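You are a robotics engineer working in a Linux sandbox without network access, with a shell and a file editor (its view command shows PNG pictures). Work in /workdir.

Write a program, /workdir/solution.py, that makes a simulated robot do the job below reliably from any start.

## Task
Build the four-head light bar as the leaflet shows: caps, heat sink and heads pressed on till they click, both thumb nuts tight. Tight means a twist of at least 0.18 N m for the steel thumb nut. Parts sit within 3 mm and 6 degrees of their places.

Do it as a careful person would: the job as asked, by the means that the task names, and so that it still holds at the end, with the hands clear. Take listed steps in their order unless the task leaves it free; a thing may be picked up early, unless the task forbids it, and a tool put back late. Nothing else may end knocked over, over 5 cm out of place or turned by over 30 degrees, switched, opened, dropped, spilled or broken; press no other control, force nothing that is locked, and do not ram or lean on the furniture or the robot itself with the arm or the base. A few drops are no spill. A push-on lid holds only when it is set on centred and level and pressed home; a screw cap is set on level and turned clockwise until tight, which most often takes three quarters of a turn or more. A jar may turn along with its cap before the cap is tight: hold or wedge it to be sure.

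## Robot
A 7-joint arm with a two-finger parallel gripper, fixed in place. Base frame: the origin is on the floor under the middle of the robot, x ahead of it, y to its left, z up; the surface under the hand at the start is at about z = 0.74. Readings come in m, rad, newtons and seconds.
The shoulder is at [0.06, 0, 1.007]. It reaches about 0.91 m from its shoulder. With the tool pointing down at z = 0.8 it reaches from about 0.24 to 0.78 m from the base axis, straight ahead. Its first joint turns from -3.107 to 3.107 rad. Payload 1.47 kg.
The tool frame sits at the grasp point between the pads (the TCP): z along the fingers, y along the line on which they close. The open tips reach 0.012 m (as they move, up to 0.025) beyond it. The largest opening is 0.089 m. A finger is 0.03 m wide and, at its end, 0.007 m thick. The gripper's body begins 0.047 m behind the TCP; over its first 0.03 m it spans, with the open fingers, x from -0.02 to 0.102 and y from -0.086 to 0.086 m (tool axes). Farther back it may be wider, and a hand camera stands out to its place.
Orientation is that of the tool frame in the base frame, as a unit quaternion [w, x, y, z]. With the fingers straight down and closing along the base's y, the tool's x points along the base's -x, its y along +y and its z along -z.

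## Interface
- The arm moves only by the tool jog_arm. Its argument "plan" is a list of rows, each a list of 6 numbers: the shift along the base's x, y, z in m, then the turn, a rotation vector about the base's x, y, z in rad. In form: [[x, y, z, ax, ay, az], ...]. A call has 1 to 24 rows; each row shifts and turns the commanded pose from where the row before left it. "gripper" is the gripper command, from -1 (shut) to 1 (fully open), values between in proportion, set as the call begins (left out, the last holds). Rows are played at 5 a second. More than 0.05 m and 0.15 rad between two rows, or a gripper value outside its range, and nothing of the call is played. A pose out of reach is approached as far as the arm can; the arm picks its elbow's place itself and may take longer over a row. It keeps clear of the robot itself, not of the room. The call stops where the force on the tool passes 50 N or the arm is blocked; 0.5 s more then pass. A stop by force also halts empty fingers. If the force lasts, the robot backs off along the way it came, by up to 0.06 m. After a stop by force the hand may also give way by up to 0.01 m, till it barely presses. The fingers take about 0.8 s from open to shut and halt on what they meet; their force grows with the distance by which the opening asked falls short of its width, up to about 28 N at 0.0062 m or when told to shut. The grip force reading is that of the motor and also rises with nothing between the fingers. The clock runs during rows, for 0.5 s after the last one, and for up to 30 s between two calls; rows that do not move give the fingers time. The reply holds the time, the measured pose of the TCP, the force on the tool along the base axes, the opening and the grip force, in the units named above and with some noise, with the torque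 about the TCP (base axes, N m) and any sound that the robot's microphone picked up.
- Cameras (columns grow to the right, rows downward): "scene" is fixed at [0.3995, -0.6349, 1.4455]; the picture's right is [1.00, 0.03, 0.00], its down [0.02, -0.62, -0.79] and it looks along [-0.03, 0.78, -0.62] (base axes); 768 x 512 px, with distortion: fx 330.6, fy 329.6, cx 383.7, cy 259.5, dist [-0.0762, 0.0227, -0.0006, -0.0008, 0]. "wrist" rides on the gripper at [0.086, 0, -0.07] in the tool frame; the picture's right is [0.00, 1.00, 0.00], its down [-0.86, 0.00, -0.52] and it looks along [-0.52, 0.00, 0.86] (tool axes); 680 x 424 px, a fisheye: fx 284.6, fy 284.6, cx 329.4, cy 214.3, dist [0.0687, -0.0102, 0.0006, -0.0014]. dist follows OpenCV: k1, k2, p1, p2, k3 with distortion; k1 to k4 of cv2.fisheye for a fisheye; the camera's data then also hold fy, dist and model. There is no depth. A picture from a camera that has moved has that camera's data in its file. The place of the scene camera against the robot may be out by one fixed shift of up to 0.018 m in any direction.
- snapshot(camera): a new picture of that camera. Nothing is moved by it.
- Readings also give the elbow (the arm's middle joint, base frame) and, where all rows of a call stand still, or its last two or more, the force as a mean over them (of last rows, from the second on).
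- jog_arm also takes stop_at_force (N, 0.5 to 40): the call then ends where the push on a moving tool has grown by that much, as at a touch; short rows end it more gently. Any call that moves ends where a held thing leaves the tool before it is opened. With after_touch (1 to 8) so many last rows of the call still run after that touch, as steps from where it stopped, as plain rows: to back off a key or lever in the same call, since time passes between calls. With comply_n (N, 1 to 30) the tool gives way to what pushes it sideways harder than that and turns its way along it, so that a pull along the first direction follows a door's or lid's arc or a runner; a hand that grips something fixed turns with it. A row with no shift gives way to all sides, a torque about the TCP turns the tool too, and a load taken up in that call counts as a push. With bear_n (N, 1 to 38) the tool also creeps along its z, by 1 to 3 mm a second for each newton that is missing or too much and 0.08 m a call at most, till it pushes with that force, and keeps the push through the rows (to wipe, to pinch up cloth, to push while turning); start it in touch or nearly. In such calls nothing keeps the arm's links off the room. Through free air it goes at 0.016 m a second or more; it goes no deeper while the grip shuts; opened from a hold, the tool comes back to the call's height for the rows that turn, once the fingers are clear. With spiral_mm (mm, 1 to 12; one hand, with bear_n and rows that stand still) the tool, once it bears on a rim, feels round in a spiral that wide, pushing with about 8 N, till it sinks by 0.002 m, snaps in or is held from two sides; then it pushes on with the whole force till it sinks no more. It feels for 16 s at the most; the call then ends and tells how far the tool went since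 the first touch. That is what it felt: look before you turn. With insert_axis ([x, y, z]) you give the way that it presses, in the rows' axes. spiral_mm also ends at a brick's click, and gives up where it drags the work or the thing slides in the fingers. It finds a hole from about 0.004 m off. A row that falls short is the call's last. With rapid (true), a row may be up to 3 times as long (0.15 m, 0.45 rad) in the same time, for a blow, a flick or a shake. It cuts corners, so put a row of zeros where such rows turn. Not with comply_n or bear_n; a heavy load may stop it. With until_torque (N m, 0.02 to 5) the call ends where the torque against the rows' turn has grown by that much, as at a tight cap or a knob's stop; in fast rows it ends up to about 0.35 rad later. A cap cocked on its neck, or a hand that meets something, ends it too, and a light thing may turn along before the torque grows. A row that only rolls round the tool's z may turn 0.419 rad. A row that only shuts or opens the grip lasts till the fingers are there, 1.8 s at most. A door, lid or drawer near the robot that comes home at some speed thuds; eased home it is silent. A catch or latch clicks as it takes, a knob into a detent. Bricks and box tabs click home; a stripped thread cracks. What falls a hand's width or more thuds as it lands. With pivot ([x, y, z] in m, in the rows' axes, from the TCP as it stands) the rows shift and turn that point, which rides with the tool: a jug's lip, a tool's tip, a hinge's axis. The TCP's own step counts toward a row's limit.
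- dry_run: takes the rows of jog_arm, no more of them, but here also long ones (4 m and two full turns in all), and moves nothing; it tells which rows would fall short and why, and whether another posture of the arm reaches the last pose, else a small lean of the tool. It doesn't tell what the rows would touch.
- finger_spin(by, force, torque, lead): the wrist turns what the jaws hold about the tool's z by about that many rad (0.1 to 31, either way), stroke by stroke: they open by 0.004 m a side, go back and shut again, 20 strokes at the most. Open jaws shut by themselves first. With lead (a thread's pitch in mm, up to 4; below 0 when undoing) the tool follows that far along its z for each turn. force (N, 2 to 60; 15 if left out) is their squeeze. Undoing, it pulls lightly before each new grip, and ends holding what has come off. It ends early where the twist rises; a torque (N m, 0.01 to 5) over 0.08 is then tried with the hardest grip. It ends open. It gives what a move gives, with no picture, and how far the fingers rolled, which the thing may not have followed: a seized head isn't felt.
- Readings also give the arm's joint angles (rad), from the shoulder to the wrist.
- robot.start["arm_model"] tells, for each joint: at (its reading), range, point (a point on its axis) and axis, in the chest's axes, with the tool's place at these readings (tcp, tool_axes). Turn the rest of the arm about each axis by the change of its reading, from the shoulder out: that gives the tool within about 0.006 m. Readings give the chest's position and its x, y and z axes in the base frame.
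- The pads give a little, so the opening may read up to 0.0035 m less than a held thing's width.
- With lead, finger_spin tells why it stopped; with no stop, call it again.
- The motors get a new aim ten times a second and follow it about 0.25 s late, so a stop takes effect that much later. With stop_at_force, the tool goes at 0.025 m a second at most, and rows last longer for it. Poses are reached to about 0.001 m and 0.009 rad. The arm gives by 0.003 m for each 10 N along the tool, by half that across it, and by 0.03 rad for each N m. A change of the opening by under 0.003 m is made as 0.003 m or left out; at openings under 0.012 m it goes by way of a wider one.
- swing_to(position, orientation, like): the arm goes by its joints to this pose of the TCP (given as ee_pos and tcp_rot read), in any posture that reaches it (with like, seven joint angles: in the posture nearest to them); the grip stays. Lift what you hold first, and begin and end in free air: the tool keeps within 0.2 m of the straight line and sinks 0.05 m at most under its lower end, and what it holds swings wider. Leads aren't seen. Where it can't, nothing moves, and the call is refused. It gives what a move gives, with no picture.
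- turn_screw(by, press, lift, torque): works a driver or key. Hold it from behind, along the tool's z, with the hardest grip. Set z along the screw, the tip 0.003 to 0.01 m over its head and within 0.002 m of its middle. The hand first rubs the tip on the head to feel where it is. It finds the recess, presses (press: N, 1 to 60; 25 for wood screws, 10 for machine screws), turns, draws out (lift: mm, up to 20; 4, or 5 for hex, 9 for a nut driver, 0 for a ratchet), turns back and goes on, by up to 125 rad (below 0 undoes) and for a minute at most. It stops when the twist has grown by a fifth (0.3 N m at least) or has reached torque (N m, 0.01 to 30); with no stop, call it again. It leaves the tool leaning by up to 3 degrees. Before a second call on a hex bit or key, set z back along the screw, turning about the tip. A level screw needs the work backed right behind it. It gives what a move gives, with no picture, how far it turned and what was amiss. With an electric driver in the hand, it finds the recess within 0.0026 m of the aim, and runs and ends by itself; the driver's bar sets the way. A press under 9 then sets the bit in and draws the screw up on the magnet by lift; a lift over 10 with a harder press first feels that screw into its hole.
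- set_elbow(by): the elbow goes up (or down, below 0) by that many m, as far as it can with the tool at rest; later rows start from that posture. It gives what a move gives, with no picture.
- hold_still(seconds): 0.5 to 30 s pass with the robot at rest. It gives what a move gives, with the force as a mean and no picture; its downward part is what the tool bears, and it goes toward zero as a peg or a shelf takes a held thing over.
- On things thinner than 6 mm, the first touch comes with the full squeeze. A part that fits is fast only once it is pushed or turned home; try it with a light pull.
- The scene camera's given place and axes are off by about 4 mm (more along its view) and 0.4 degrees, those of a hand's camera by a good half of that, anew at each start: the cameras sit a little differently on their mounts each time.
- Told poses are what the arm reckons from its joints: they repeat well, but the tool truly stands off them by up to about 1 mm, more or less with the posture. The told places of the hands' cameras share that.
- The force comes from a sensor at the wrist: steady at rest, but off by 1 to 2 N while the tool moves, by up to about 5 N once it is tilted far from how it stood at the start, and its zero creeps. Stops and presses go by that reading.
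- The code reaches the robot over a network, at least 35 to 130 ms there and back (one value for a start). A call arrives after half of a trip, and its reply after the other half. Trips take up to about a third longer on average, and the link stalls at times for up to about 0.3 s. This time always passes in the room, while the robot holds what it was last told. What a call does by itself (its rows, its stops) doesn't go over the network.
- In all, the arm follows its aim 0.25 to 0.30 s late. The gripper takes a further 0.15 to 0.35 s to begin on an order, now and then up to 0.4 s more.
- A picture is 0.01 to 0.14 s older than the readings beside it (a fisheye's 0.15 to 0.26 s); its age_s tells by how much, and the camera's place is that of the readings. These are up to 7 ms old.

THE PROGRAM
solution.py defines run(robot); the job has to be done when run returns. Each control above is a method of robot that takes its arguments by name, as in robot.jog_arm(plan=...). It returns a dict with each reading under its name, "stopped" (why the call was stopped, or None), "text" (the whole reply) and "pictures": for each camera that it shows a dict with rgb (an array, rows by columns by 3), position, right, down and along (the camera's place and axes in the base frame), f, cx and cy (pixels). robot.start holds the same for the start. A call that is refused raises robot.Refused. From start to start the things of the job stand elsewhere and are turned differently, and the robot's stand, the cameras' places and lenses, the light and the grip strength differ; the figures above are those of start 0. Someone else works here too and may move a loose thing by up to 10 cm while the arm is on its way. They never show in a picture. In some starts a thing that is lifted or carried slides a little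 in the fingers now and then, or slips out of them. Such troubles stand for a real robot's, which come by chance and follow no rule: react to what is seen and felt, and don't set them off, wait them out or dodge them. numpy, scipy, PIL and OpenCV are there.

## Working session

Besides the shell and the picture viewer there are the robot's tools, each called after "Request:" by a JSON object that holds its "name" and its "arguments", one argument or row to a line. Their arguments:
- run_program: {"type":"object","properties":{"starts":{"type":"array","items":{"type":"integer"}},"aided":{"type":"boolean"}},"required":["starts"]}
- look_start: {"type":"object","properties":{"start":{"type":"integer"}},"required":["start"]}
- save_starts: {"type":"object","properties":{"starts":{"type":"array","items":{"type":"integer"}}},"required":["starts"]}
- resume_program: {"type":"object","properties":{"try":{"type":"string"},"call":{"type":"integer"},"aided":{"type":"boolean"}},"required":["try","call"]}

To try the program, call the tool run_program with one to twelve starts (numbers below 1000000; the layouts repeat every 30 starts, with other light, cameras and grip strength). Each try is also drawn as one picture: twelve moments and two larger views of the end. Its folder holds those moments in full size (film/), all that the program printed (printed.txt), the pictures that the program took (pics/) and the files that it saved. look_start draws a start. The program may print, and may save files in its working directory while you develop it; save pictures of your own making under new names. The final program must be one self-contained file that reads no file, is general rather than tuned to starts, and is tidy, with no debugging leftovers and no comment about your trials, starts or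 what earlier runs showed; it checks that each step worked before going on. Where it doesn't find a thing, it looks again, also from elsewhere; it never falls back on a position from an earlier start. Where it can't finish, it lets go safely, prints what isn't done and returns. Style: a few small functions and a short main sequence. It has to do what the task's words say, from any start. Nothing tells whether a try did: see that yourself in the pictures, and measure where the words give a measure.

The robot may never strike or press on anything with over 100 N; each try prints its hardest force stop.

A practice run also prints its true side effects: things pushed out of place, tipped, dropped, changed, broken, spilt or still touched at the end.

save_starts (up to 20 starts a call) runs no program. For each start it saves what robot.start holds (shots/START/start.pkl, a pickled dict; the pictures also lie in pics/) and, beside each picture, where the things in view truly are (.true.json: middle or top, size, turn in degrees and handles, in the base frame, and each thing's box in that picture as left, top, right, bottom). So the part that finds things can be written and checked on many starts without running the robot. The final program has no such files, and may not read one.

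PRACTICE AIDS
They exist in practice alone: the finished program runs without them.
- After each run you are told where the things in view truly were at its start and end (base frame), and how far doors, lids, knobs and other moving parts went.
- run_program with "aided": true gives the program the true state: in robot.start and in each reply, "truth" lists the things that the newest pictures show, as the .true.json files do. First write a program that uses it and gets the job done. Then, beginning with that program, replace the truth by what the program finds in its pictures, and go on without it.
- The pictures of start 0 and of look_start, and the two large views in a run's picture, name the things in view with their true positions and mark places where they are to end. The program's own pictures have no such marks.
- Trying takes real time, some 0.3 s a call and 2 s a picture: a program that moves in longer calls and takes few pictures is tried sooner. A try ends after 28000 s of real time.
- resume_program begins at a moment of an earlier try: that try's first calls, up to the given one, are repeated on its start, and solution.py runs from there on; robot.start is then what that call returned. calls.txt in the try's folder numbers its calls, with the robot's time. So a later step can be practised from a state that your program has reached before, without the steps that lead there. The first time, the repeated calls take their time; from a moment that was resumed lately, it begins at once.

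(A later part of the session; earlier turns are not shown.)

```bash
cd /workdir; cat src/a_geom.py src/b_view.py src/c_arm.py
```

```text
import heapq
import itertools
import math
from collections import Counter
from dataclasses import dataclass, field, replace
from functools import cached_property, lru_cache, reduce

import cv2
import numpy as np
from scipy import ndimage
from scipy.spatial import ConvexHull
from scipy.spatial.transform import Rotation

MM = 0.001
TURN = 2 * math.pi
UP = np.array([0.0, 0.0, 1.0])
FINGERS_DOWN = np.diag([-1.0, 1.0, -1.0, 1.0])


class Trouble(Exception):
    """A step did not work out."""


# ---------------------------------------------------------------- geometry

def pose(xyz=(0, 0, 0), turn=(0, 0, 0)):
    """A 4x4 pose from a place and a rotation vector."""
    T = np.eye(4)
    T[:3, :3] = cv2.Rodrigues(np.array(turn, float))[0]
    T[:3, 3] = xyz
    return T


def upright(xyz, yaw):
    return pose(xyz, (0, 0, yaw))


def shifted(T, shift):
    return pose(shift) @ T


def turned_about(point, turn):
    return pose(point, turn) @ pose(-np.asarray(point))


def inverse(T):
    return np.linalg.inv(T)


def apply(T, points):
    return np.asarray(points) @ T[:3, :3].T + T[:3, 3]


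def yaw_of(T):
    return math.atan2(T[1, 0], T[0, 0])


def lean_of(T):
    return math.acos(min(1.0, abs(T[2, 2])))


def turn_between(A, B):
    return Rotation.from_matrix(B[:3, :3] @ A[:3, :3].T).as_rotvec()


def wrap(angle, period=TURN):
    return (angle + period / 2) % period - period / 2


def norm(v):
    return float(np.linalg.norm(v))


def apart(a, b):
    """The level distance between two points."""
    return math.hypot(a[0] - b[0], a[1] - b[1])


def prism(corners, z0, z1):
    """The vertices, in m, of an upright convex prism that is given in mm."""
    return MM * np.array([(x, y, z) for z in sorted({z0, z1}) for x, y in corners], float)


def cylinder(diameter, z0, z1, x=0.0, y=0.0, sides=32):
    angles = np.arange(sides) * TURN / sides
    return prism(diameter / 2 * np.c_[np.cos(angles), np.sin(angles)] + (x, y), z0, z1)


def box(length, width, z0, z1, x=0.0, y=0.0, bevel=0.0):
    a, b = length / 2, width / 2
    corners = {(sx * (a - dx) + x, sy * (b - dy) + y)
               for sx in (-1, 1) for sy in (-1, 1) for dx, dy in ((bevel, 0), (0, bevel))}
    return prism(sorted(corners), z0, z1)


# ---------------------------------------------------------------- pictures

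CHANNELS = dict(bright=(1 / 3,) * 3, dark=(-1 / 3,) * 3, blue=(-1.5, 0, 1.5), brown=(1, 0, -1),
                red=(1, -1, 0), grey=(1, -2, 1))


class View:
    """A picture from the wrist's fisheye camera, with the pose that it was taken from."""

    def __init__(self, picture, mount=np.eye(4), in_front=()):
        self.told = np.eye(4)
        self.told[:3] = np.c_[picture["right"], picture["down"], picture["along"],
                              picture["position"]]
        self.focal = np.array([picture["f"], picture["fy"]])
        self.middle = np.array([picture["cx"], picture["cy"]])
        self.dist = picture["dist"]
        self.rgb = picture["rgb"]
        self.size = np.array(self.rgb.shape[1::-1])
        self.remount(mount)
        self.free = self.lit_area() & ~self.mask_of(in_front, grow=4)

    def remount(self, mount):
        self.pose = self.told @ mount
        self.eye = self.pose[:3, 3]

    def lit_area(self):
        u, v = np.meshgrid(*[np.arange(n) for n in self.size])
        inside = (np.minimum(u, v) > 2) & (u < self.size[0] - 3) & (v < self.size[1] - 3)
        return inside & (np.hypot(u - self.size[0] / 2, v - self.size[1] / 2) < 0.46 * self.size[0])

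    def stretch(self, angle):
        k, a2 = self.dist, angle * angle
        return 1 + a2 * (k[0] + a2 * (k[1] + a2 * (k[2] + a2 * k[3])))

    def project(self, points):
        local = (points - self.eye) @ self.pose[:3, :3]
        off = np.hypot(local[..., 0], local[..., 1]) + 1e-12
        angle = np.minimum(np.arctan2(off, local[..., 2]), 1.6)
        return local[..., :2] * (angle * self.stretch(angle) / off)[..., None] * self.focal + self.middle

    def clarity(self, points):
        """Greater for points that are seen from near by and from straight above."""
        rel = self.eye - points
        square = (rel * rel).sum(-1)
        return np.maximum(rel[..., 2], 0) ** 4 / square ** 3

    @lru_cache(maxsize=8)
    def channel(self, name):
        return cv2.GaussianBlur(self.rgb @ np.float32(CHANNELS[name]), (0, 0), 0.7)

    @cached_property
    def stuff(self):
        """Images from 0 to 1 of what is wood, and of what is neither wood nor the green bench."""
        level = np.log(cv2.GaussianBlur(self.rgb.astype(np.float32), (0, 0), 0.7) + 12)
        tint = level[..., 1:2] - level[..., ::2]
        green = self.free & (tint.sum(-1) > 0.35) & (tint.min(-1) > 0) & (level[..., 1] > 4)
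        if green.sum() < 500:
            return dict.fromkeys(("wood", "part"), np.full(green.shape, np.nan, np.float16))
        bench = np.median(tint[green], 0)
        wood = np.clip(((tint - bench) @ (-1, 1) - 0.3) / 0.2, 0, 1)
        other_tint = (np.linalg.norm(tint - bench, axis=-1) / norm(bench) - 0.3) / 0.4
        darker = (np.median(level[..., 1][green]) - level[..., 1] - 0.6) / 0.3
        part = np.clip(np.maximum(other_tint, darker), 0, 1) * (1 - wood)
        return dict(wood=np.float16(wood), part=np.float16(part))

    def lines(self):
        """The picture's thinned edges as complex numbers: their clearness, at twice their direction."""
        level = np.log(cv2.GaussianBlur(self.rgb.astype(np.float32), (0, 0), 0.8) + 40)
        slopes = cv2.Sobel(level, -1, 1, 0) + 1j * cv2.Sobel(level, -1, 0, 1)
        doubled = (slopes ** 2).sum(-1)
        steep, across = np.sqrt(abs(doubled)), np.angle(doubled) / 2
        step = np.stack([np.cos(across), np.sin(across)], -1)
        pixels = np.stack(np.meshgrid(*map(np.arange, self.size)), -1, dtype=np.float32)
        ridge = (steep >= self.sample(steep, pixels + step)) & (steep >= self.sample(steep, pixels - step))
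        clear = np.clip(steep / max(0.35, 3 * np.median(steep[self.free])) - 0.7, 0, 1)
        return -np.exp(2j * across) * clear * ridge * self.free

    def sample(self, image, pixels):
        return ndimage.map_coordinates(image, [pixels[..., 1], pixels[..., 0]], order=1,
                                       output=np.float32)

    def sees(self, points):
        return self.sample(self.free.view(np.uint8), self.project(points)) > 0.99

    def outline(self, solid, step=2.0):
        """Points on a convex solid's silhouette, their pixels and outward directions there."""
        rel = solid - self.eye
        axes = FINGERS_DOWN[:3, :3] if rel[:, 2].max() < -0.02 else self.pose[:3, :3]
        local = rel @ axes
        flat = (local[:, :2] / np.maximum(local[:, 2:], 1e-3)).astype(np.float32)
        ring = solid[cv2.convexHull(flat, returnPoints=False)[:, 0]]
        ring = np.vstack([ring, ring[:1]])
        run = np.r_[0, np.cumsum(np.linalg.norm(np.diff(self.project(ring), axis=0), axis=1))]
        marks = np.linspace(0, run[-1], int(np.clip(run[-1] / step, 12, 300)), endpoint=False)
        points = np.stack([np.interp(marks, run, ring[:, i]) for i in range(3)], 1)
        pixels = self.project(points)
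        along = np.roll(pixels, -1, 0) - np.roll(pixels, 1, 0)
        outward = along[:, ::-1] * (1, -1) / (np.linalg.norm(along, axis=1, keepdims=True) + 1e-9)
        return points, pixels, outward

    def paint(self, outlines, grow=0):
        mask = np.zeros(self.size[::-1], np.uint8)
        for pixels in outlines:
            cv2.fillPoly(mask, [np.round(pixels * 8).astype(np.int32)], 1, shift=3)
        if grow:
            mask = cv2.dilate(mask, np.ones((2 * grow + 1,) * 2, np.uint8))
        return mask > 0

    def mask_of(self, solids, grow=0):
        return self.paint([self.outline(solid)[1] for solid in solids], grow)


@dataclass
class Patch:
    """Convex solids whose common outline is stronger in one colour channel than what surrounds it."""
    channel: str
    solids: list
    hidden_by: list = field(default_factory=list)
    weight: float = 1.0


@dataclass
class Edges:
    """Points of a model's outline, in its frame, with the pixels at which a picture shows them."""
    view: View
    points: np.ndarray
    pixels: np.ndarray
    outward: np.ndarray
    strength: np.ndarray
    weight: np.ndarray
    bloom: np.ndarray

    def misses(self, T, bloom=0.0):
        shown = self.view.project(apply(T, self.points))
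        return ((shown - self.pixels) * self.outward).sum(1) + bloom * self.bloom


def strongest_step(view, image, pixels, outward, reach):
    """Where the image falls most steeply along each outward direction, and how clearly."""
    steps = np.arange(-reach - 1, reach + 1.01, 0.5)
    values = view.sample(image, pixels[:, None] + steps[:, None] * outward[:, None])
    fall = values[:, :-2] - values[:, 2:]
    steps = steps[1:-1]
    best = (fall * np.exp(-0.5 * (steps / reach) ** 2))[:, 1:-1].argmax(1) + 1
    before, peak, after = (fall[np.arange(len(best)), best + i] for i in (-1, 0, 1))
    bend = np.minimum(before - 2 * peak + after, -1e-3)
    offset = steps[best] + 0.5 * np.clip(0.5 * (before - after) / bend, -2, 2)
    return pixels + offset[:, None] * outward, np.clip((peak - 3) / 9, 0, 1)


def find_edges(view, patches, T, reach, hidden):
    rows = []
    for patch in patches:
        outlines = [view.outline(apply(T, solid)) for solid in patch.solids]
        points, pixels, outward = (np.concatenate(part) for part in zip(*outlines))
        closed = hidden | view.mask_of([apply(T, s) for s in patch.hidden_by], grow=2)
        covered = closed | view.paint([o[1] for o in outlines])
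        keep = view.sample((~closed).view(np.uint8), pixels) > 0.99
        keep &= view.sample((~covered).view(np.uint8), pixels + 2.5 * outward) > 0.5
        found, strength = strongest_step(view, view.channel(patch.channel), pixels[keep],
                                         outward[keep], reach)
        bloom = {"bright": 1.0, "dark": -1.0}.get(patch.channel, 0.0)
        rows.append((apply(inverse(T), points[keep]), found, outward[keep], strength,
                     np.full(len(found), patch.weight), np.full(len(found), bloom)))
    return Edges(view, *(np.concatenate(part) for part in zip(*rows)))


def solve(misses, weights, spread, scale):
    """Robust least squares for small corrections, each expected within its spread of zero."""
    x = np.zeros(len(spread))
    base = misses(x)
    slopes = np.stack([(misses(1e-3 * s * e) - base) / 1e-3
                       for s, e in zip(spread, np.eye(len(x)))], 1)
    for _ in range(8):
        weight = weights / (1 + ((base + slopes @ x) / scale) ** 2) ** 2
        x = np.linalg.solve(slopes.T * weight @ slopes + np.eye(len(x)), -slopes.T * weight @ base)
    return x * spread


# ---------------------------------------------------------------- the arm

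MAX_GAP = 0.089
STILL = [0.0] * 6
# Width, thickness and the stretch from the tip, in mm, of the pieces of a finger and its links.
FINGER = ((30, 7.5, 0, 6), (30, 15.3, 6, 41), (31, 20, 41, 46), (31, 26, 46, 52), (31, 42, 52, 100))
FINGER_AS_SEEN = ((31, 7.5, 0, 14), (31, 13, 12, 42), (26, 24, 42, 54), (24, 42, 54, 95))
PALM = [box(58, 104, -77, -47, x=9), box(76, 104, -170, -77), box(84, 84, -290, -170),
        box(80, 44, -125, -47, x=62)]
PALM_AS_SEEN = [box(44, 104, -60, -47), box(76, 104, -80, -60)]


def tip_depth(gap):
    """How far the finger tips reach beyond the TCP at this opening."""
    return math.sqrt(0.055 ** 2 - (gap / 2 - 0.009) ** 2) - 0.030


def fingers(pieces, gap, play=0.0):
    """Boxes round the fingers in the tool frame, over all that they sweep if they open by play."""
    tip, half, play = tip_depth(gap) / MM, gap / 2 / MM, play / MM
    return [box(wide, thick + play, tip - high, tip - low, y=side * (half + (thick + play) / 2))
            for side in (-1, 1) for wide, thick, low, high in pieces]


def skin(solid, spacing=0.0045):
    """Points all over the faces of the box round a solid."""
    low, high = solid.min(0), solid.max(0)
    axes = [np.linspace(a, b, math.ceil((b - a) / spacing) + 1) for a, b in zip(low, high)]
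    points = np.stack(np.meshgrid(*axes), -1).reshape(-1, 3)
    return points[((points == low) | (points == high)).any(1)]


@lru_cache(maxsize=32)
def hand_points(gap, play=0.0):
    return np.vstack([skin(s) for s in fingers(FINGER, gap, play)] + [skin(s, 0.008) for s in PALM])


def step_between(A, B):
    return np.r_[B[:3, 3] - A[:3, 3], turn_between(A, B)]


def pointing_down(xyz, yaw, lean=0.0):
    """A tool pose with the camera on the side that yaw gives, the fingers leaning toward it."""
    return upright(xyz, yaw + math.pi) @ FINGERS_DOWN @ pose(turn=(0, lean, 0))


class Arm:
    """The robot's readings and its moves, by poses instead of rows."""

    def __init__(self, robot):
        self.robot = robot
        self.model = robot.start["arm_model"]
        self.chest = np.array(robot.start["chest position"])
        self.shoulder = self.chest + self.model["point"][1]
        self.mount = np.eye(4)
        self.clicks = 0
        self.read(robot.start)
        self.camera = inverse(self.tool) @ self.view(robot.start).told

    def read(self, reply):
        w, x, y, z = reply["tcp_rot"]
        self.tool = pose(reply["ee_pos"], Rotation.from_quat([x, y, z, w]).as_rotvec())
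        self.joints = np.array(reply["joint angles"])
        self.gap = reply["finger_gap"]
        self.clicks += str(reply.get("heard")).count("snap")
        return reply

    @property
    def tcp(self):
        return self.tool[:3, 3]

    def forward(self, joints):
        """The tool's pose at these joint angles, and a point on each joint's axis with that axis."""
        T, lines = np.eye(4), []
        for angle, at, point, axis in zip(joints, *(self.model[k] for k in ("at", "point", "axis"))):
            point, axis = self.chest + point, np.array(axis)
            lines.append((apply(T, point), T[:3, :3] @ axis))
            T = T @ turned_about(point, axis * (angle - at))
        home = pose(self.chest + self.model["tcp"])
        home[:3, :3] = np.transpose(self.model["tool_axes"])
        return T @ home, *np.transpose(lines, (1, 0, 2))

    def forearm(self, joints):
        """Points under the links from the elbow to the hand."""
        elbow, _, wrist, flange = self.forward(joints)[1][3:]
        spine = np.vstack([np.linspace(elbow, wrist, 16), np.linspace(wrist, flange, 6)])
        return (spine[:, None] + np.vstack([cylinder(90, -25, -25, sides=12), cylinder(40, -48, -48, sides=6)])).reshape(-1, 3)

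    def polar(self, T):
        """Bearing and distance from the shoulder's axis, height, lean and roll of a tool pose."""
        x, y, _ = T[:3, 3] - self.shoulder
        bearing = math.atan2(y, x)
        local = upright((0, 0, 0), -bearing) @ T
        axis = np.cross(-UP, local[:3, 2])
        lean = axis * lean_of(T) / max(norm(axis), 1e-9)
        roll = yaw_of(pose(turn=-lean) @ local)
        return np.array([bearing, math.hypot(x, y), T[2, 3], lean[0], lean[1], roll])

    def from_polar(self, bearing, distance, z, lean_x=0.0, lean_y=0.0, roll=0.0):
        return (upright(self.shoulder * (1, 1, 0), bearing) @ pose((distance, 0, z), (lean_x, lean_y, 0))
                @ pointing_down((0, 0, 0), roll))

    def posture(self, T):
        """Joint angles with the elbow up that reach T with some reserve, or None."""
        if not 0.25 < norm(apply(T, (0, 0, -0.27)) - self.shoulder) < 0.82:
            return None
        bearing, *_, roll = self.polar(T)
        joints, free = np.array([bearing, 0.5, 0, 1.5, 0, 1.0, -roll]), [0, 1, 3, 4, 5, 6]
        for _ in range(20):
            now, points, axes = self.forward(joints)
            miss = step_between(now, T)
            if norm(miss) < 5e-4:
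                low, high = np.transpose(self.model["range"])
                fits = np.all((joints > low + 0.15) & (joints < high - 0.15))
                return joints if fits and joints[3] > 0.68 else None
            J = np.c_[np.cross(axes, now[:3, 3] - points), axes][free].T
            joints[free] += np.clip(np.linalg.solve(J.T @ J + 1e-4 * np.eye(6), J.T @ miss), -0.4, 0.4)
        return None

    def jog(self, rows, gap=None, **options):
        """Play the rows. Gives the reason if they were stopped."""
        if gap is not None:
            options["gripper"] = float(np.clip(2 * gap / MAX_GAP - 1, -1, 1))
        for first in range(0, len(rows), 24):
            plan = [[float(v) for v in row] for row in rows[first:first + 24]]
            stopped = self.read(self.robot.jog_arm(plan=plan, **options))["stopped"]
            if stopped:
                return stopped
        return None

    def follow(self, path, step, **options):
        """Move along path(0..1), easing in and out."""
        def rows(count):
            poses = [path(0.5 * t + 0.25 - 0.25 * math.cos(math.pi * t))
                     for t in np.linspace(0, 1, count + 1)]
            return np.array([step_between(a, b) for a, b in zip(poses, poses[1:])])
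        probe = 16 * rows(16)
        need = max(np.linalg.norm(probe[:, :3], axis=1).max() / step,
                   np.linalg.norm(probe[:, 3:], axis=1).max() / 0.14)
        return self.jog(rows(math.ceil(need + 1e-6)), **options)

    def through(self, poses, step):
        """Move through these poses without a halt."""
        rows = []
        for a, b in zip([self.tool, *poses], poses):
            row = step_between(a, b)
            count = math.ceil(max(norm(row[:3]) / step, norm(row[3:]) / 0.14, 1))
            rows += [row / count] * count
        return self.jog(rows)

    def line_to(self, goal, step=0.03, **options):
        start = self.tool
        shift, turn = goal[:3, 3] - start[:3, 3], turn_between(start, goal)
        return self.follow(lambda t: shifted(turned_about(start[:3, 3], t * turn) @ start, t * shift),
                           step, **options)

    def rise(self, height, step=0.03, **options):
        return self.line_to(shifted(self.tool, height * UP), step, **options)

    def sink(self, depth, force, step=0.002):
        """Go straight down till the push has grown by force."""
        count = max(1, math.ceil(depth / step))
        return self.jog([[0, 0, -depth / count, 0, 0, 0]] * count, stop_at_force=force)

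    def swing_to(self, goal):
        """Go to the goal by the joints, or else round the shoulder."""
        x, y, z, w = Rotation.from_matrix(goal[:3, :3]).as_quat()
        joints = self.posture(goal)
        if joints is None:
            raise Trouble("a place is out of reach")
        try:
            stopped = self.read(self.robot.swing_to(position=goal[:3, 3].tolist(), orientation=[w, x, y, z],
                                                    like=joints.tolist()))["stopped"]
        except self.robot.Refused:
            start, end = self.polar(self.tool), self.polar(goal)
            stopped = self.follow(lambda t: self.from_polar(*(start + t * (end - start))), 0.04)
        if stopped and norm(self.tcp - goal[:3, 3]) > 0.01:
            raise Trouble(f"the arm was stopped on its way: {stopped}")

    def set_gap(self, gap):
        self.jog([STILL], gap=gap)

    def aimed_at(self, target, yaw, lean, distance):
        """The tool pose that has the target in the middle of the picture."""
        T = pointing_down((0, 0, 0), yaw, lean)
        return shifted(T, target - apply(T @ self.camera, (0, 0, distance)))

    def view(self, reply):
        hand = fingers(FINGER_AS_SEEN, self.gap) + PALM_AS_SEEN
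        return View(reply["pictures"]["wrist"], self.mount, [apply(self.tool, s) for s in hand])

    def look(self, gap=None):
        self.jog([STILL], gap=gap)
        return self.view(self.robot.snapshot(camera="wrist"))
```

```bash
cd /workdir; cat src/d_models.py src/e_find.py
```

```text
# ---------------------------------------------------------------- the kit
# Sizes are in mm. A part's frame has its origin under its middle. The bar's x runs along it and
# its y toward its back.

@dataclass(frozen=True)
class Grip:
    """Ways to hold a part. The yaw is the side that the hand's camera is on."""
    width: float
    tip: float = 0              # the fingers' lowest corner over the part's foot
    yaws: tuple = (0,)
    leans: tuple = (0,)
    shifts: tuple = (0,)        # of the fingers toward the camera's side
    skews: tuple = (0,)         # turns by which closing fingers bring the part square to them
    play: float = 7             # room for each finger as it comes down
    corner: float = 12          # how far toward their lower corner leaning fingers hold it

    def pose(self, yaw, lean=0.0, shift=0.0):
        """The tool's pose in the part's frame."""
        along = min(self.corner, 40 * abs(lean))
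        height = self.tip + (15 - along) * abs(math.sin(lean))
        return (upright((0, 0, 0), yaw) @ pointing_down((MM * shift, 0, MM * height), 0, lean)
                @ pose((MM * along * np.sign(lean), 0, -tip_depth(self.width * MM))))

    @property
    def points(self):
        return hand_points(self.width * MM, self.play * MM)

    @property
    def open_gap(self):
        return (self.width + 2 * self.play) * MM


@dataclass
class Seat:
    """Where parts of a kind go on the bar, with the heights of their foot on the way in."""
    places: list
    rim: float                  # it touches nothing above this
    entered: float              # it is in its guides below this
    home: float
    press: tuple = None         # the opening with which finger tips press on it, and its height there
    yaw: float = 0.0
    clicks: bool = False
    thread: float = 0.0         # how much further it is screwed down


@dataclass(eq=False)
class Kind:
    """A sort of thing."""
    name: str
    solids: list
    look: list
    face: list = ()             # the flat shapes that it shows from above
    period: float = 0.0         # the turn after which it looks the same; 0 if it is round
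    seat: Seat = None
    grips: list = ()            # in which it can be fitted
    other_grips: list = ()      # in which it can be put somewhere handier
    shape: list = ()            # its solids in more detail, each with how light it is
    core: np.ndarray = None     # the solid by which it can be held however it lies, if not its first
    reaches: tuple = (5, 3, 2)  # how many pixels away its edges are sought, round by round
    stuff: str = "part"

    def __post_init__(self):
        corners = np.vstack(self.solids)
        self.middle = (corners.min(0) + corners.max(0)) / 2
        self.size = norm(np.ptp(corners, axis=0))
        self.core = self.solids[0] if self.core is None else self.core


@dataclass(eq=False)
class Thing:
    kind: Kind
    pose: np.ndarray
    astray: bool = False        # it isn't known to stand upright on the bench

    @property
    def solids(self):
        return [apply(self.pose, solid) for solid in self.kind.solids]

    @property
    def middle(self):
        return apply(self.pose, self.kind.middle)


def solids_of(things):
    return [solid for thing in things for solid in thing.solids]


def turns(count, first=0.0):
    return tuple(first + TURN * i / count for i in range(count))


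BENCH_Z = 0.74
PLATE_TOP, BLOCK_TOP, POST_TOP, STUD_TOP, SCREW_TOP = 40.0, 85.0, 104.5, 79.0, 102.0
POSTS = [(x, 0) for x in (-155.3, -51.8, 51.8, 155.3)]
BAYS = [(x, 0) for x in (-103.55, 103.55)]
STUDS = [(x, y) for x, _ in BAYS for y in (37.0, -37.0)]
SCREWS = [(x, 0) for x in (-208.0, 208.0)]
LEANS = (0, 0.15, -0.15, 0.3, -0.3, 0.45, -0.45, 0.6, 0.7, 0.8, 0.9, 1.0)
SKEWS = (0.3, -0.3, 0.55, -0.55)
ANY = turns(24)

POST_SOLIDS = [box(13.2, 13.2, PLATE_TOP, POST_TOP, *at, bevel=1) for at in POSTS]
DARK_SOLIDS = (POST_SOLIDS + [cylinder(29.2, PLATE_TOP, 45.8, *at) for at in POSTS]
               + [box(44.3, 100.6, PLATE_TOP, BLOCK_TOP, x, bevel=1.5) for x in (-212.5, 212.5)])
FLANGE = [(sx * x, sy * y) for x, y in ((46, 8), (26, 22)) for sx in (-1, 1) for sy in (-1, 1)]
CONNECTORS = [box(8, 56, 1.6, 12.3, x) for x in (-21, 21)]
RED_BLOCK = box(18, 8, 1.6, 11.4, -8, 36)
CAPACITORS = box(22, 9, 1.6, 12, 9.5, -35)
PINS = [(5.5 * i, 5.5 * j) for i in range(-2, 3) for j in range(-2, 3)]
FAN = box(39, 39, 52.5, 71.5)
SLATS = [box(2.1, 29.6, 71, 71.6, 5.2 * i - 13) for i in range(6)]

BAR = Kind("bar",
           [box(470, 102, 0, PLATE_TOP), *DARK_SOLIDS,
            *[cylinder(3.5, PLATE_TOP, STUD_TOP, *at, sides=6) for at in STUDS],
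            *[cylinder(6, BLOCK_TOP, SCREW_TOP, *at, sides=8) for at in SCREWS]],
           [Patch("dark", DARK_SOLIDS)])

STRIP = Kind("peg strip", [box(160, 36, 0, 6), box(126, 3, 6, 15)],
             [Patch("brown", [box(160, 36, 0, 6)])], [box(160, 36, 6, 6)], TURN / 2, stuff="wood")

LEAFLET = Kind("leaflet", [box(420, 200 - 10 * i, 0, 22 + 17.3 * i, y=100 + 5 * i) for i in range(15)],
               [Patch("bright", [np.vstack([box(420, 0, 4.5, 4.5), box(420, 0, 261.7, 261.7, y=148.5)])])],
               [box(420, 140, 4, 4, y=70)], TURN)

SLEEVE = Kind("sleeve", [cylinder(15, 0, 27.5)],
              [Patch("bright", [cylinder(14.9, 0, 27.4)]), Patch("dark", [cylinder(4, 27.4, 27.4)])],
              [cylinder(15, 27, 27)], 0,
              Seat(STUDS, rim=79.5, entered=75, home=40, press=(7, 27.5)),
              [Grip(15, 13, ANY), Grip(15, 13, ANY, shifts=(0, 9, -9), play=3.5)],
              [Grip(15, 10, ANY, LEANS), Grip(15, 19, ANY, LEANS, play=4, corner=15)],
              [(cylinder(14.9, 0, 27.4), 1), (cylinder(4, -0.1, 27.5), 0.4)])

MOTOR = Kind("motor", [box(48, 42, 0, 27.5), prism(FLANGE, 27.5, 30), cylinder(13, 30, 34.6)],
             [Patch("bright", [prism(FLANGE, 30, 30)]),
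              Patch("dark", [cylinder(4.2, 30, 30, x) for x in (-37, 37)]
                    + [cylinder(5.3, 30.1, 30.1, x, y) for x in (-18, 18) for y in (-15, 15)])],
             [prism(FLANGE, 30, 30)], TURN / 2,
             Seat(BAYS, rim=52, entered=47.5, home=40.2, press=(0, 34.6), yaw=TURN / 4),
             [Grip(44, 23, turns(2), play=6)],
             [Grip(44, 14, turns(2), LEANS), Grip(44, 14, turns(2), LEANS, skews=SKEWS, play=20),
              Grip(13, 29.5, ANY, LEANS, play=5, corner=15)],
             [(box(47.5, 42, 0, 5.3), 1), (box(46, 40, 5.3, 21), 0.7), (box(47.5, 42, 21, 26), 1),
              (prism(FLANGE, 27.5, 30), 1), (cylinder(13, 30, 34.6), 1),
              (cylinder(25, 29, 30.1), 0.6), *[(cylinder(4.2, 27.4, 30.1, x), 0.3) for x in (-37, 37)]],
             core=box(49.5, 44, 0, 34.6))

CAP = Kind("cap", [cylinder(14, 0, 13.5)], [Patch("blue", [cylinder(13.7, 0, 11.9)])],
           [cylinder(14, 9, 9)], 0,
           Seat(STUDS, rim=79.5, entered=75, home=70, press=(0, 13.5), clicks=True),
           [Grip(14, 4, ANY), Grip(14, 4, ANY, shifts=(0, 9, -9), play=3.5)],
           [Grip(14, 2, ANY, LEANS, corner=14), Grip(14, 7, ANY, LEANS, play=3.5, corner=15)],
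           [(np.vstack([cylinder(13.8, 0, 11.6), cylinder(9.5, 13.5, 13.5)]), 1),
            (cylinder(4.5, -0.1, 5), 0.3)])

BOARD = Kind("board", [box(50, 88, 0, 1.6), box(30, 30, 1.6, 8), RED_BLOCK, CAPACITORS, *CONNECTORS],
             [Patch("red", [RED_BLOCK], weight=5),
              Patch("bright", CONNECTORS, [RED_BLOCK, CAPACITORS]),
              Patch("dark", [box(24.5, 24.5, 8, 8)], CONNECTORS),
              Patch("dark", [box(50, 87.6, 0, 1.6)], [RED_BLOCK, CAPACITORS, *CONNECTORS])],
             [box(50, 56, 8, 8), CAPACITORS], TURN,
             Seat([(0, 0)], rim=56, entered=49.3, home=47.7, press=(0, 8)),
             [Grip(50, 3, (TURN / 4,), shifts=(-22,))],
             [Grip(50, 2.2, turns(2, TURN / 4), LEANS),
              Grip(50, 2.2, turns(2, TURN / 4), LEANS, skews=SKEWS, play=19),
              Grip(79.5, 2.8, turns(2), LEANS, play=4.5)],
             [(box(50, 87.6, 0, 1.6), 0.35), (box(30, 30, 1.6, 8), 0.5), (RED_BLOCK, 0.6),
              *[(connector, 1) for connector in CONNECTORS]],
             core=box(50, 56, 0, 12.3))

SINK = Kind("heat sink", [box(24, 24, 0, 17.5)],
            [Patch("bright", [box(1.9, 1.9, 17.3, 17.3, *at) for at in PINS])],
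            [box(24, 24, 8, 8)], TURN / 4,
            Seat([(0, 0)], rim=56.5, entered=54.5, home=52, press=(0, 17.5), clicks=True),
            [Grip(24, 10.5, turns(4)), Grip(24, 10.5, turns(4), shifts=(0, 8, -8), play=3.5)],
            [Grip(24, 2, turns(4), LEANS), Grip(24, 8, turns(4), LEANS, skews=SKEWS, play=9)],
            [(box(24, 24, 0, 3), 0.8), *[(box(2, 2, 3, 17.3, *at), 1) for at in PINS]],
            reaches=(3, 2, 2))

COVER = Kind("cover", [box(470, 111, 0, 52.5), FAN],
             [Patch("grey", [box(469.5, 110.8, 52.5, 52.5)]),
              Patch("dark", [cylinder(22.5, 52.5, 52.5, *at) for at in POSTS], [FAN]),
              Patch("bright", SLATS)],
             [box(470, 111, 52.5, 52.5)], TURN / 2,
             Seat([(0, 0)], rim=87, entered=41, home=36.3, press=(0, 71.5)),
             [Grip(39, 55.5, turns(2, TURN / 4), tuple(np.arange(14) / 10))], [],
             [(box(470, 111, 0, 52.5), 0.3), (FAN, 0.3), *[(slat, 1) for slat in SLATS],
              *[(cylinder(22.5, 50, 52.6, *at), 0.1) for at in POSTS]])

NUT = Kind("thumb nut", [cylinder(26.5, 0, 14.7)],
           [Patch("bright", [cylinder(26.2, 14.7, 14.7)]), Patch("dark", [cylinder(6.1, 14.7, 14.7)])],
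           [cylinder(26, 14.7, 14.7)], 0,
           Seat(SCREWS, rim=102.5, entered=98.5, home=96, press=(0, 14.7), thread=6.3),
           [Grip(25.5, 4, ANY), Grip(25.5, 4, ANY, shifts=(0, 8, -8), play=3.5)],
           [Grip(25.5, 2, ANY, LEANS, corner=14), Grip(25.5, 8, ANY, LEANS, play=3.5, corner=15)],
           [(cylinder(26, 3.7, 14.7), 1), (cylinder(15, 0, 3.7), 1), (cylinder(6.1, -0.1, 14.8), 0.2)])

HEAD = Kind("head", [box(50, 50, 0, 44), cylinder(46, 44, 50)],
            [Patch("dark", [box(49.6, 49.6, 0, 43.5, bevel=1), cylinder(46, 43.5, 47.5)]),
             Patch("bright", [cylinder(39.4, 46.4, 46.4)])],
            [box(50, 50, 43, 43)], TURN / 4,
            Seat(POSTS, rim=105.5, entered=101, home=92.2, press=(0, 50), clicks=True),
            [Grip(50, 22, turns(4)), Grip(50, 22, turns(4), play=3.5)],
            [Grip(50, 18, turns(4), LEANS), Grip(50, 18, turns(4), LEANS, skews=SKEWS, play=18)],
            [(box(49.8, 49.8, 0, 43.5), 0.3), (cylinder(46, 43.5, 47.5), 0.3),
             (cylinder(39.4, 45, 47.6), 1), (box(16, 16, -0.1, 5), 0.2)],
            core=box(50, 50, 0, 50))

PARTS = (SLEEVE, MOTOR, CAP, BOARD, SINK, COVER, NUT, HEAD)     # in the leaflet's order
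SMALL_PARTS = [kind for kind in PARTS if kind is not COVER]


# ---------------------------------------------------------------- finding things

AREA = np.array([(-0.68, -0.26), (0.68, 0.46)])     # the part of the bench round the bar


def nudged(T, x, frame):
    """T shifted by x[:3] and turned by x[3:6], both in the given frame."""
    return frame @ pose(x[:3], x[3:6]) @ inverse(frame) @ T


def fit(views, look, T, spread, reaches, hidden_by=(), frame=None):
    """Move T till the model's outline lies on the pictures' edges. Also gives the share that does.

    spread tells how far T is likely to be off along and about the axes of frame (else level ones)."""
    frame = pose(T[:3, 3]) if frame is None else frame
    spread = np.r_[np.maximum(spread, 1e-7), 0.3]
    hidden = [~view.free | view.mask_of(hidden_by, grow=3) for view in views]
    for reach in reaches:
        edges = [find_edges(view, look, T, reach, mask) for view, mask in zip(views, hidden)]
        strength = np.concatenate([e.strength for e in edges])
        if len(strength) < 12:
            return T, 0.0

        def misses(x):
            return np.concatenate([e.misses(nudged(T, x, frame), x[6]) for e in edges])

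        x = solve(misses, strength, spread, max(0.8, reach / 2))
        share = np.average(strength * (np.abs(misses(x)) < 0.9), weights=np.concatenate([e.weight for e in edges]))
        T = nudged(T, x, frame)
    return T, share


def calibrate(views, bar, mount):
    """The bar's pose and the camera's true seat on the hand, from pictures of the bar."""
    spread = np.r_[[0.004] * 3, 1e-7, 1e-7, 0.01, [0.003] * 3, [0.005] * 3, 0.3]
    for reach in (8, 5, 3, 2, 2):
        edges = [find_edges(view, BAR.look, bar, reach, ~view.free) for view in views]

        def misses(x):
            for view in views:
                view.remount(mount @ pose(x[6:9], x[9:12]))
            return np.concatenate([e.misses(nudged(bar, x, bar), x[12]) for e in edges])

        x = solve(misses, np.concatenate([e.strength for e in edges]), spread, max(0.8, reach / 2))
        misses(x)
        bar, mount = nudged(bar, x, bar), mount @ pose(x[6:9], x[9:12])
    return bar, mount


class Chart:
    """A level grid of square cells, on which pictures are laid out as seen from above."""

    def __init__(self, frame, area, cell):
        self.frame, self.low, self.cell = frame, np.array(area[0]), cell
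        x, y = np.meshgrid(*[np.arange(a + 1.5 * cell, b, 4 * cell) for a, b in zip(*area)])
        self.nodes = apply(frame, np.stack([x, y, 0 * x], -1))

    def spread(self, values):
        return cv2.resize(values.astype(np.float32), None, fx=4, fy=4)

    def lay(self, view, image, height):
        """The image at that height over the chart, with NaN where the picture doesn't show it."""
        return cv2.remap(np.where(view.free, image, np.nan).astype(np.float32),
                         self.spread(view.project(self.nodes + height * UP)), None,
                         cv2.INTER_LINEAR, borderValue=np.nan)

    def filled(self, views, stuff, height):
        """From 0 to 1 for each cell: how well the pictures agree that something is at that height."""
        bare = [1 - self.lay(view, view.stuff[stuff], height).astype(np.float16) for view in views]

        def weights():
            for view, seen in zip(views, bare):
                yield np.isfinite(seen) * self.spread(view.clarity(self.nodes + height * UP))

        best, total, usual, most = reduce(np.maximum, weights()) + 1e-9, 1e-9, 0, 0
        for seen, weight in zip(map(np.nan_to_num, bare), weights()):
            total, usual = total + weight, usual + seen * weight
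            most = np.maximum(most, seen * np.minimum(1, 4 * weight / best))
        return 1 - (usual / total + np.maximum(usual / total, most)) / 2

    def place(self, row, column, yaw=0.0):
        return self.frame @ upright([*(self.low + self.cell * np.array([column, row])), 0], yaw)

    def stencil(self, solids, yaw, radius):
        """The solids' footprints, turned by yaw, on a square of cells round their origin."""
        half = math.ceil(radius / self.cell)
        out = np.zeros((2 * half + 1,) * 2, np.uint8)
        for solid in solids:
            corners = apply(upright((0, 0, 0), yaw), solid)[:, :2] / self.cell + half
            cv2.fillConvexPoly(out, cv2.convexHull(np.round(corners * 16).astype(np.int32)), 1, shift=4)
        return out.astype(np.float32)


class Relief:
    """How high some solids, grown by a margin, stand over the bench, in cells of 1 mm."""
    LOW, SHAPE = np.array([-0.85, -0.35]), (1000, 1700)

    def __init__(self, bar, solids, margin=0.0):
        self.to_bar = inverse(bar)
        self.heights = np.zeros(self.SHAPE, np.float32)
        for solid in sorted((apply(self.to_bar, s) for s in solids), key=lambda s: s[:, 2].max()):
            ring = cv2.convexHull(np.round((solid[:, :2] - self.LOW) / MM).astype(np.int32))
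            top = float(solid[:, 2].max() + min(margin / 4, 0.003))
            cv2.fillConvexPoly(self.heights, ring, top)
            cv2.polylines(self.heights, [ring], True, top, max(1, round(2 * margin / MM)))

    def gaps(self, points):
        """How far each point could sink before it meets something."""
        local = apply(self.to_bar, points)
        cells = np.clip(np.round((local[:, :2] - self.LOW) / MM).astype(int), 0, np.array(self.SHAPE[::-1]) - 1)
        return local[:, 2] - self.heights[cells[:, 1], cells[:, 0]]

    def headroom(self, points):
        return float(self.gaps(points).min())

    def hides(self, point, eye):
        return self.headroom(np.linspace(point, eye, 100)) < 0


def spot_bar(view):
    """The bar's rough pose in an overview: a light plate with dark posts between dark blocks."""
    chart = Chart(upright((0, 0, BENCH_Z), 0), ((-0.2, -0.95), (1.15, 0.95)), 0.004)
    light = np.nan_to_num(np.log(chart.lay(view, view.channel("bright"), 0.045) + 20), nan=4.3)
    found = []
    for yaw in np.radians(np.arange(-180, 0, 2.5)):
        plate, dark, near = (chart.stencil(solids, yaw, 0.27) for solids in (
            [box(380, 100, 0, 0)], DARK_SOLIDS, [box(500, 130, 0, 0)]))
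        pattern = plate * (1 - dark) - 2 * dark
        score = cv2.filter2D(light, -1, near * (pattern - pattern.sum() / near.sum()))
        found.append((score.max(), chart.place(*np.unravel_index(score.argmax(), score.shape), yaw)))
    rough = max(found, key=lambda f: f[0])[1]
    return fit([view], BAR.look, rough, [0.01, 0.01, 0.003, 0, 0, 0.05], (8, 5, 3, 2))


def radius_of(solids):
    return max(np.linalg.norm(solid[:, :2], axis=1).max() for solid in solids)


def footprints(views, kind, bar):
    """Poses at which the pictures show this shape with bare bench round it, each with its score."""
    radius = radius_of(kind.face)
    chart = Chart(bar, AREA, 0.002 if radius < 0.06 else 0.004)
    filled = chart.filled(views, kind.stuff, kind.face[0][0, 2])
    best, best_yaw = np.zeros_like(filled), np.zeros_like(filled)
    for yaw in np.linspace(0, kind.period, int(kind.period * radius / chart.cell / 2) + 1, endpoint=False):
        inside = chart.stencil(kind.face, yaw, radius + 3 * chart.cell)
        around = cv2.dilate(inside, cv2.getStructuringElement(cv2.MORPH_ELLIPSE, (5, 5))) - inside
        score = cv2.filter2D(filled, -1, inside / inside.sum() - around / around.sum())
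        best_yaw[score > best] = yaw
        best = np.maximum(best, score)
    peaks = np.argwhere((best > 0.35) & (best == ndimage.maximum_filter(best, int(radius / chart.cell) | 1)))
    return [(best[r, c], chart.place(r, c, best_yaw[r, c])) for r, c in peaks]


def refit(thing, views, reaches):
    """The thing as these pictures show it on its support, and the share of its outline that is seen."""
    turn = 0.003 / radius_of(thing.kind.solids) if thing.kind.period else 0
    T, share = fit(views, thing.kind.look, thing.pose, [0.003, 0.003, 0, 0, 0, turn], reaches)
    return Thing(thing.kind, T), share


def overlap(a, b):
    """Whether the footprints of two things cover much of each other. Things may stand on the strip."""
    if (a.kind is STRIP) != (b.kind is STRIP):
        return False
    rings = [cv2.convexHull(np.vstack(t.solids)[:, :2].astype(np.float32) / np.float32(MM)) for t in (a, b)]
    return cv2.intersectConvexConvex(*rings)[0] > 0.3 * min(map(cv2.contourArea, rings))


def supported(thing, known):
    """The thing lifted onto the strip if it stands within its outline."""
    for strip in (other for other in known if other.kind is STRIP):
        x, y, _ = apply(inverse(strip.pose), thing.middle)
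        if abs(x) < 0.08 and abs(y) < 0.018:
            return Thing(thing.kind, shifted(thing.pose, 0.006 * UP))
    return thing


def guesses(views, kind, bar, known):
    """Things of this kind that may be on the bench, each with how well the pictures bear it out."""
    relief = Relief(bar, solids_of(known))
    big, middle = radius_of(kind.face) > 0.06, kind.face[0].mean(0)
    ways = [pose()] + [turned_about(middle, math.pi * UP)] * (kind.period == TURN)
    for (score, T), way in itertools.product(footprints(views, kind, bar), ways):
        thing = supported(Thing(kind, T @ way), known)
        top = apply(T, middle + 0.01 * UP)
        clear = [v for v in views if v.sees(top[None])[0] and not relief.hides(top, v.eye)]
        best = sorted(clear, key=lambda v: -v.clarity(top))[:5 if big else 3]
        if best and best[0].clarity(top) > 2 and not any(overlap(thing, other) for other in known):
            thing, share = refit(thing, best, (8, 5, 3, 2) if big else kind.reaches)
            thing.q = (round(float(score), 2), round(float(share), 2))  #DEV
            if share > 0.35 and score + share > 1.0:
                yield score + share, thing


def detect(views, bar, known):
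    """The things that the pictures show on the bench, beside the known ones."""
    def wanted(kind):
        count = len(kind.seat.places) if kind.seat else 1
        return sum(thing.kind is kind for thing in known + found) < count

    found = []
    for kinds in ((COVER, LEAFLET, STRIP), SMALL_PARTS):
        ranked = [guess for kind in filter(wanted, kinds) for guess in guesses(views, kind, bar, known + found)]
        for _, thing in sorted(ranked, key=lambda guess: -guess[0]):
            if wanted(thing.kind) and not any(overlap(thing, other) for other in found):
                found.append(thing)
    return found


def bench_outline(views, bar):
    """A convex outline, in the base frame, round all of the bench that the pictures show bare."""
    chart = Chart(bar, AREA, 0.004)
    bare = chart.filled(views, "part", 0) + chart.filled(views, "wood", 0) < 0.2
    cells = cv2.convexHull(np.argwhere(ndimage.binary_opening(bare, iterations=3)).astype(np.int32))
    return np.array([chart.place(*cell)[:2, 3] for cell in cells[:, 0]], np.float32)
```

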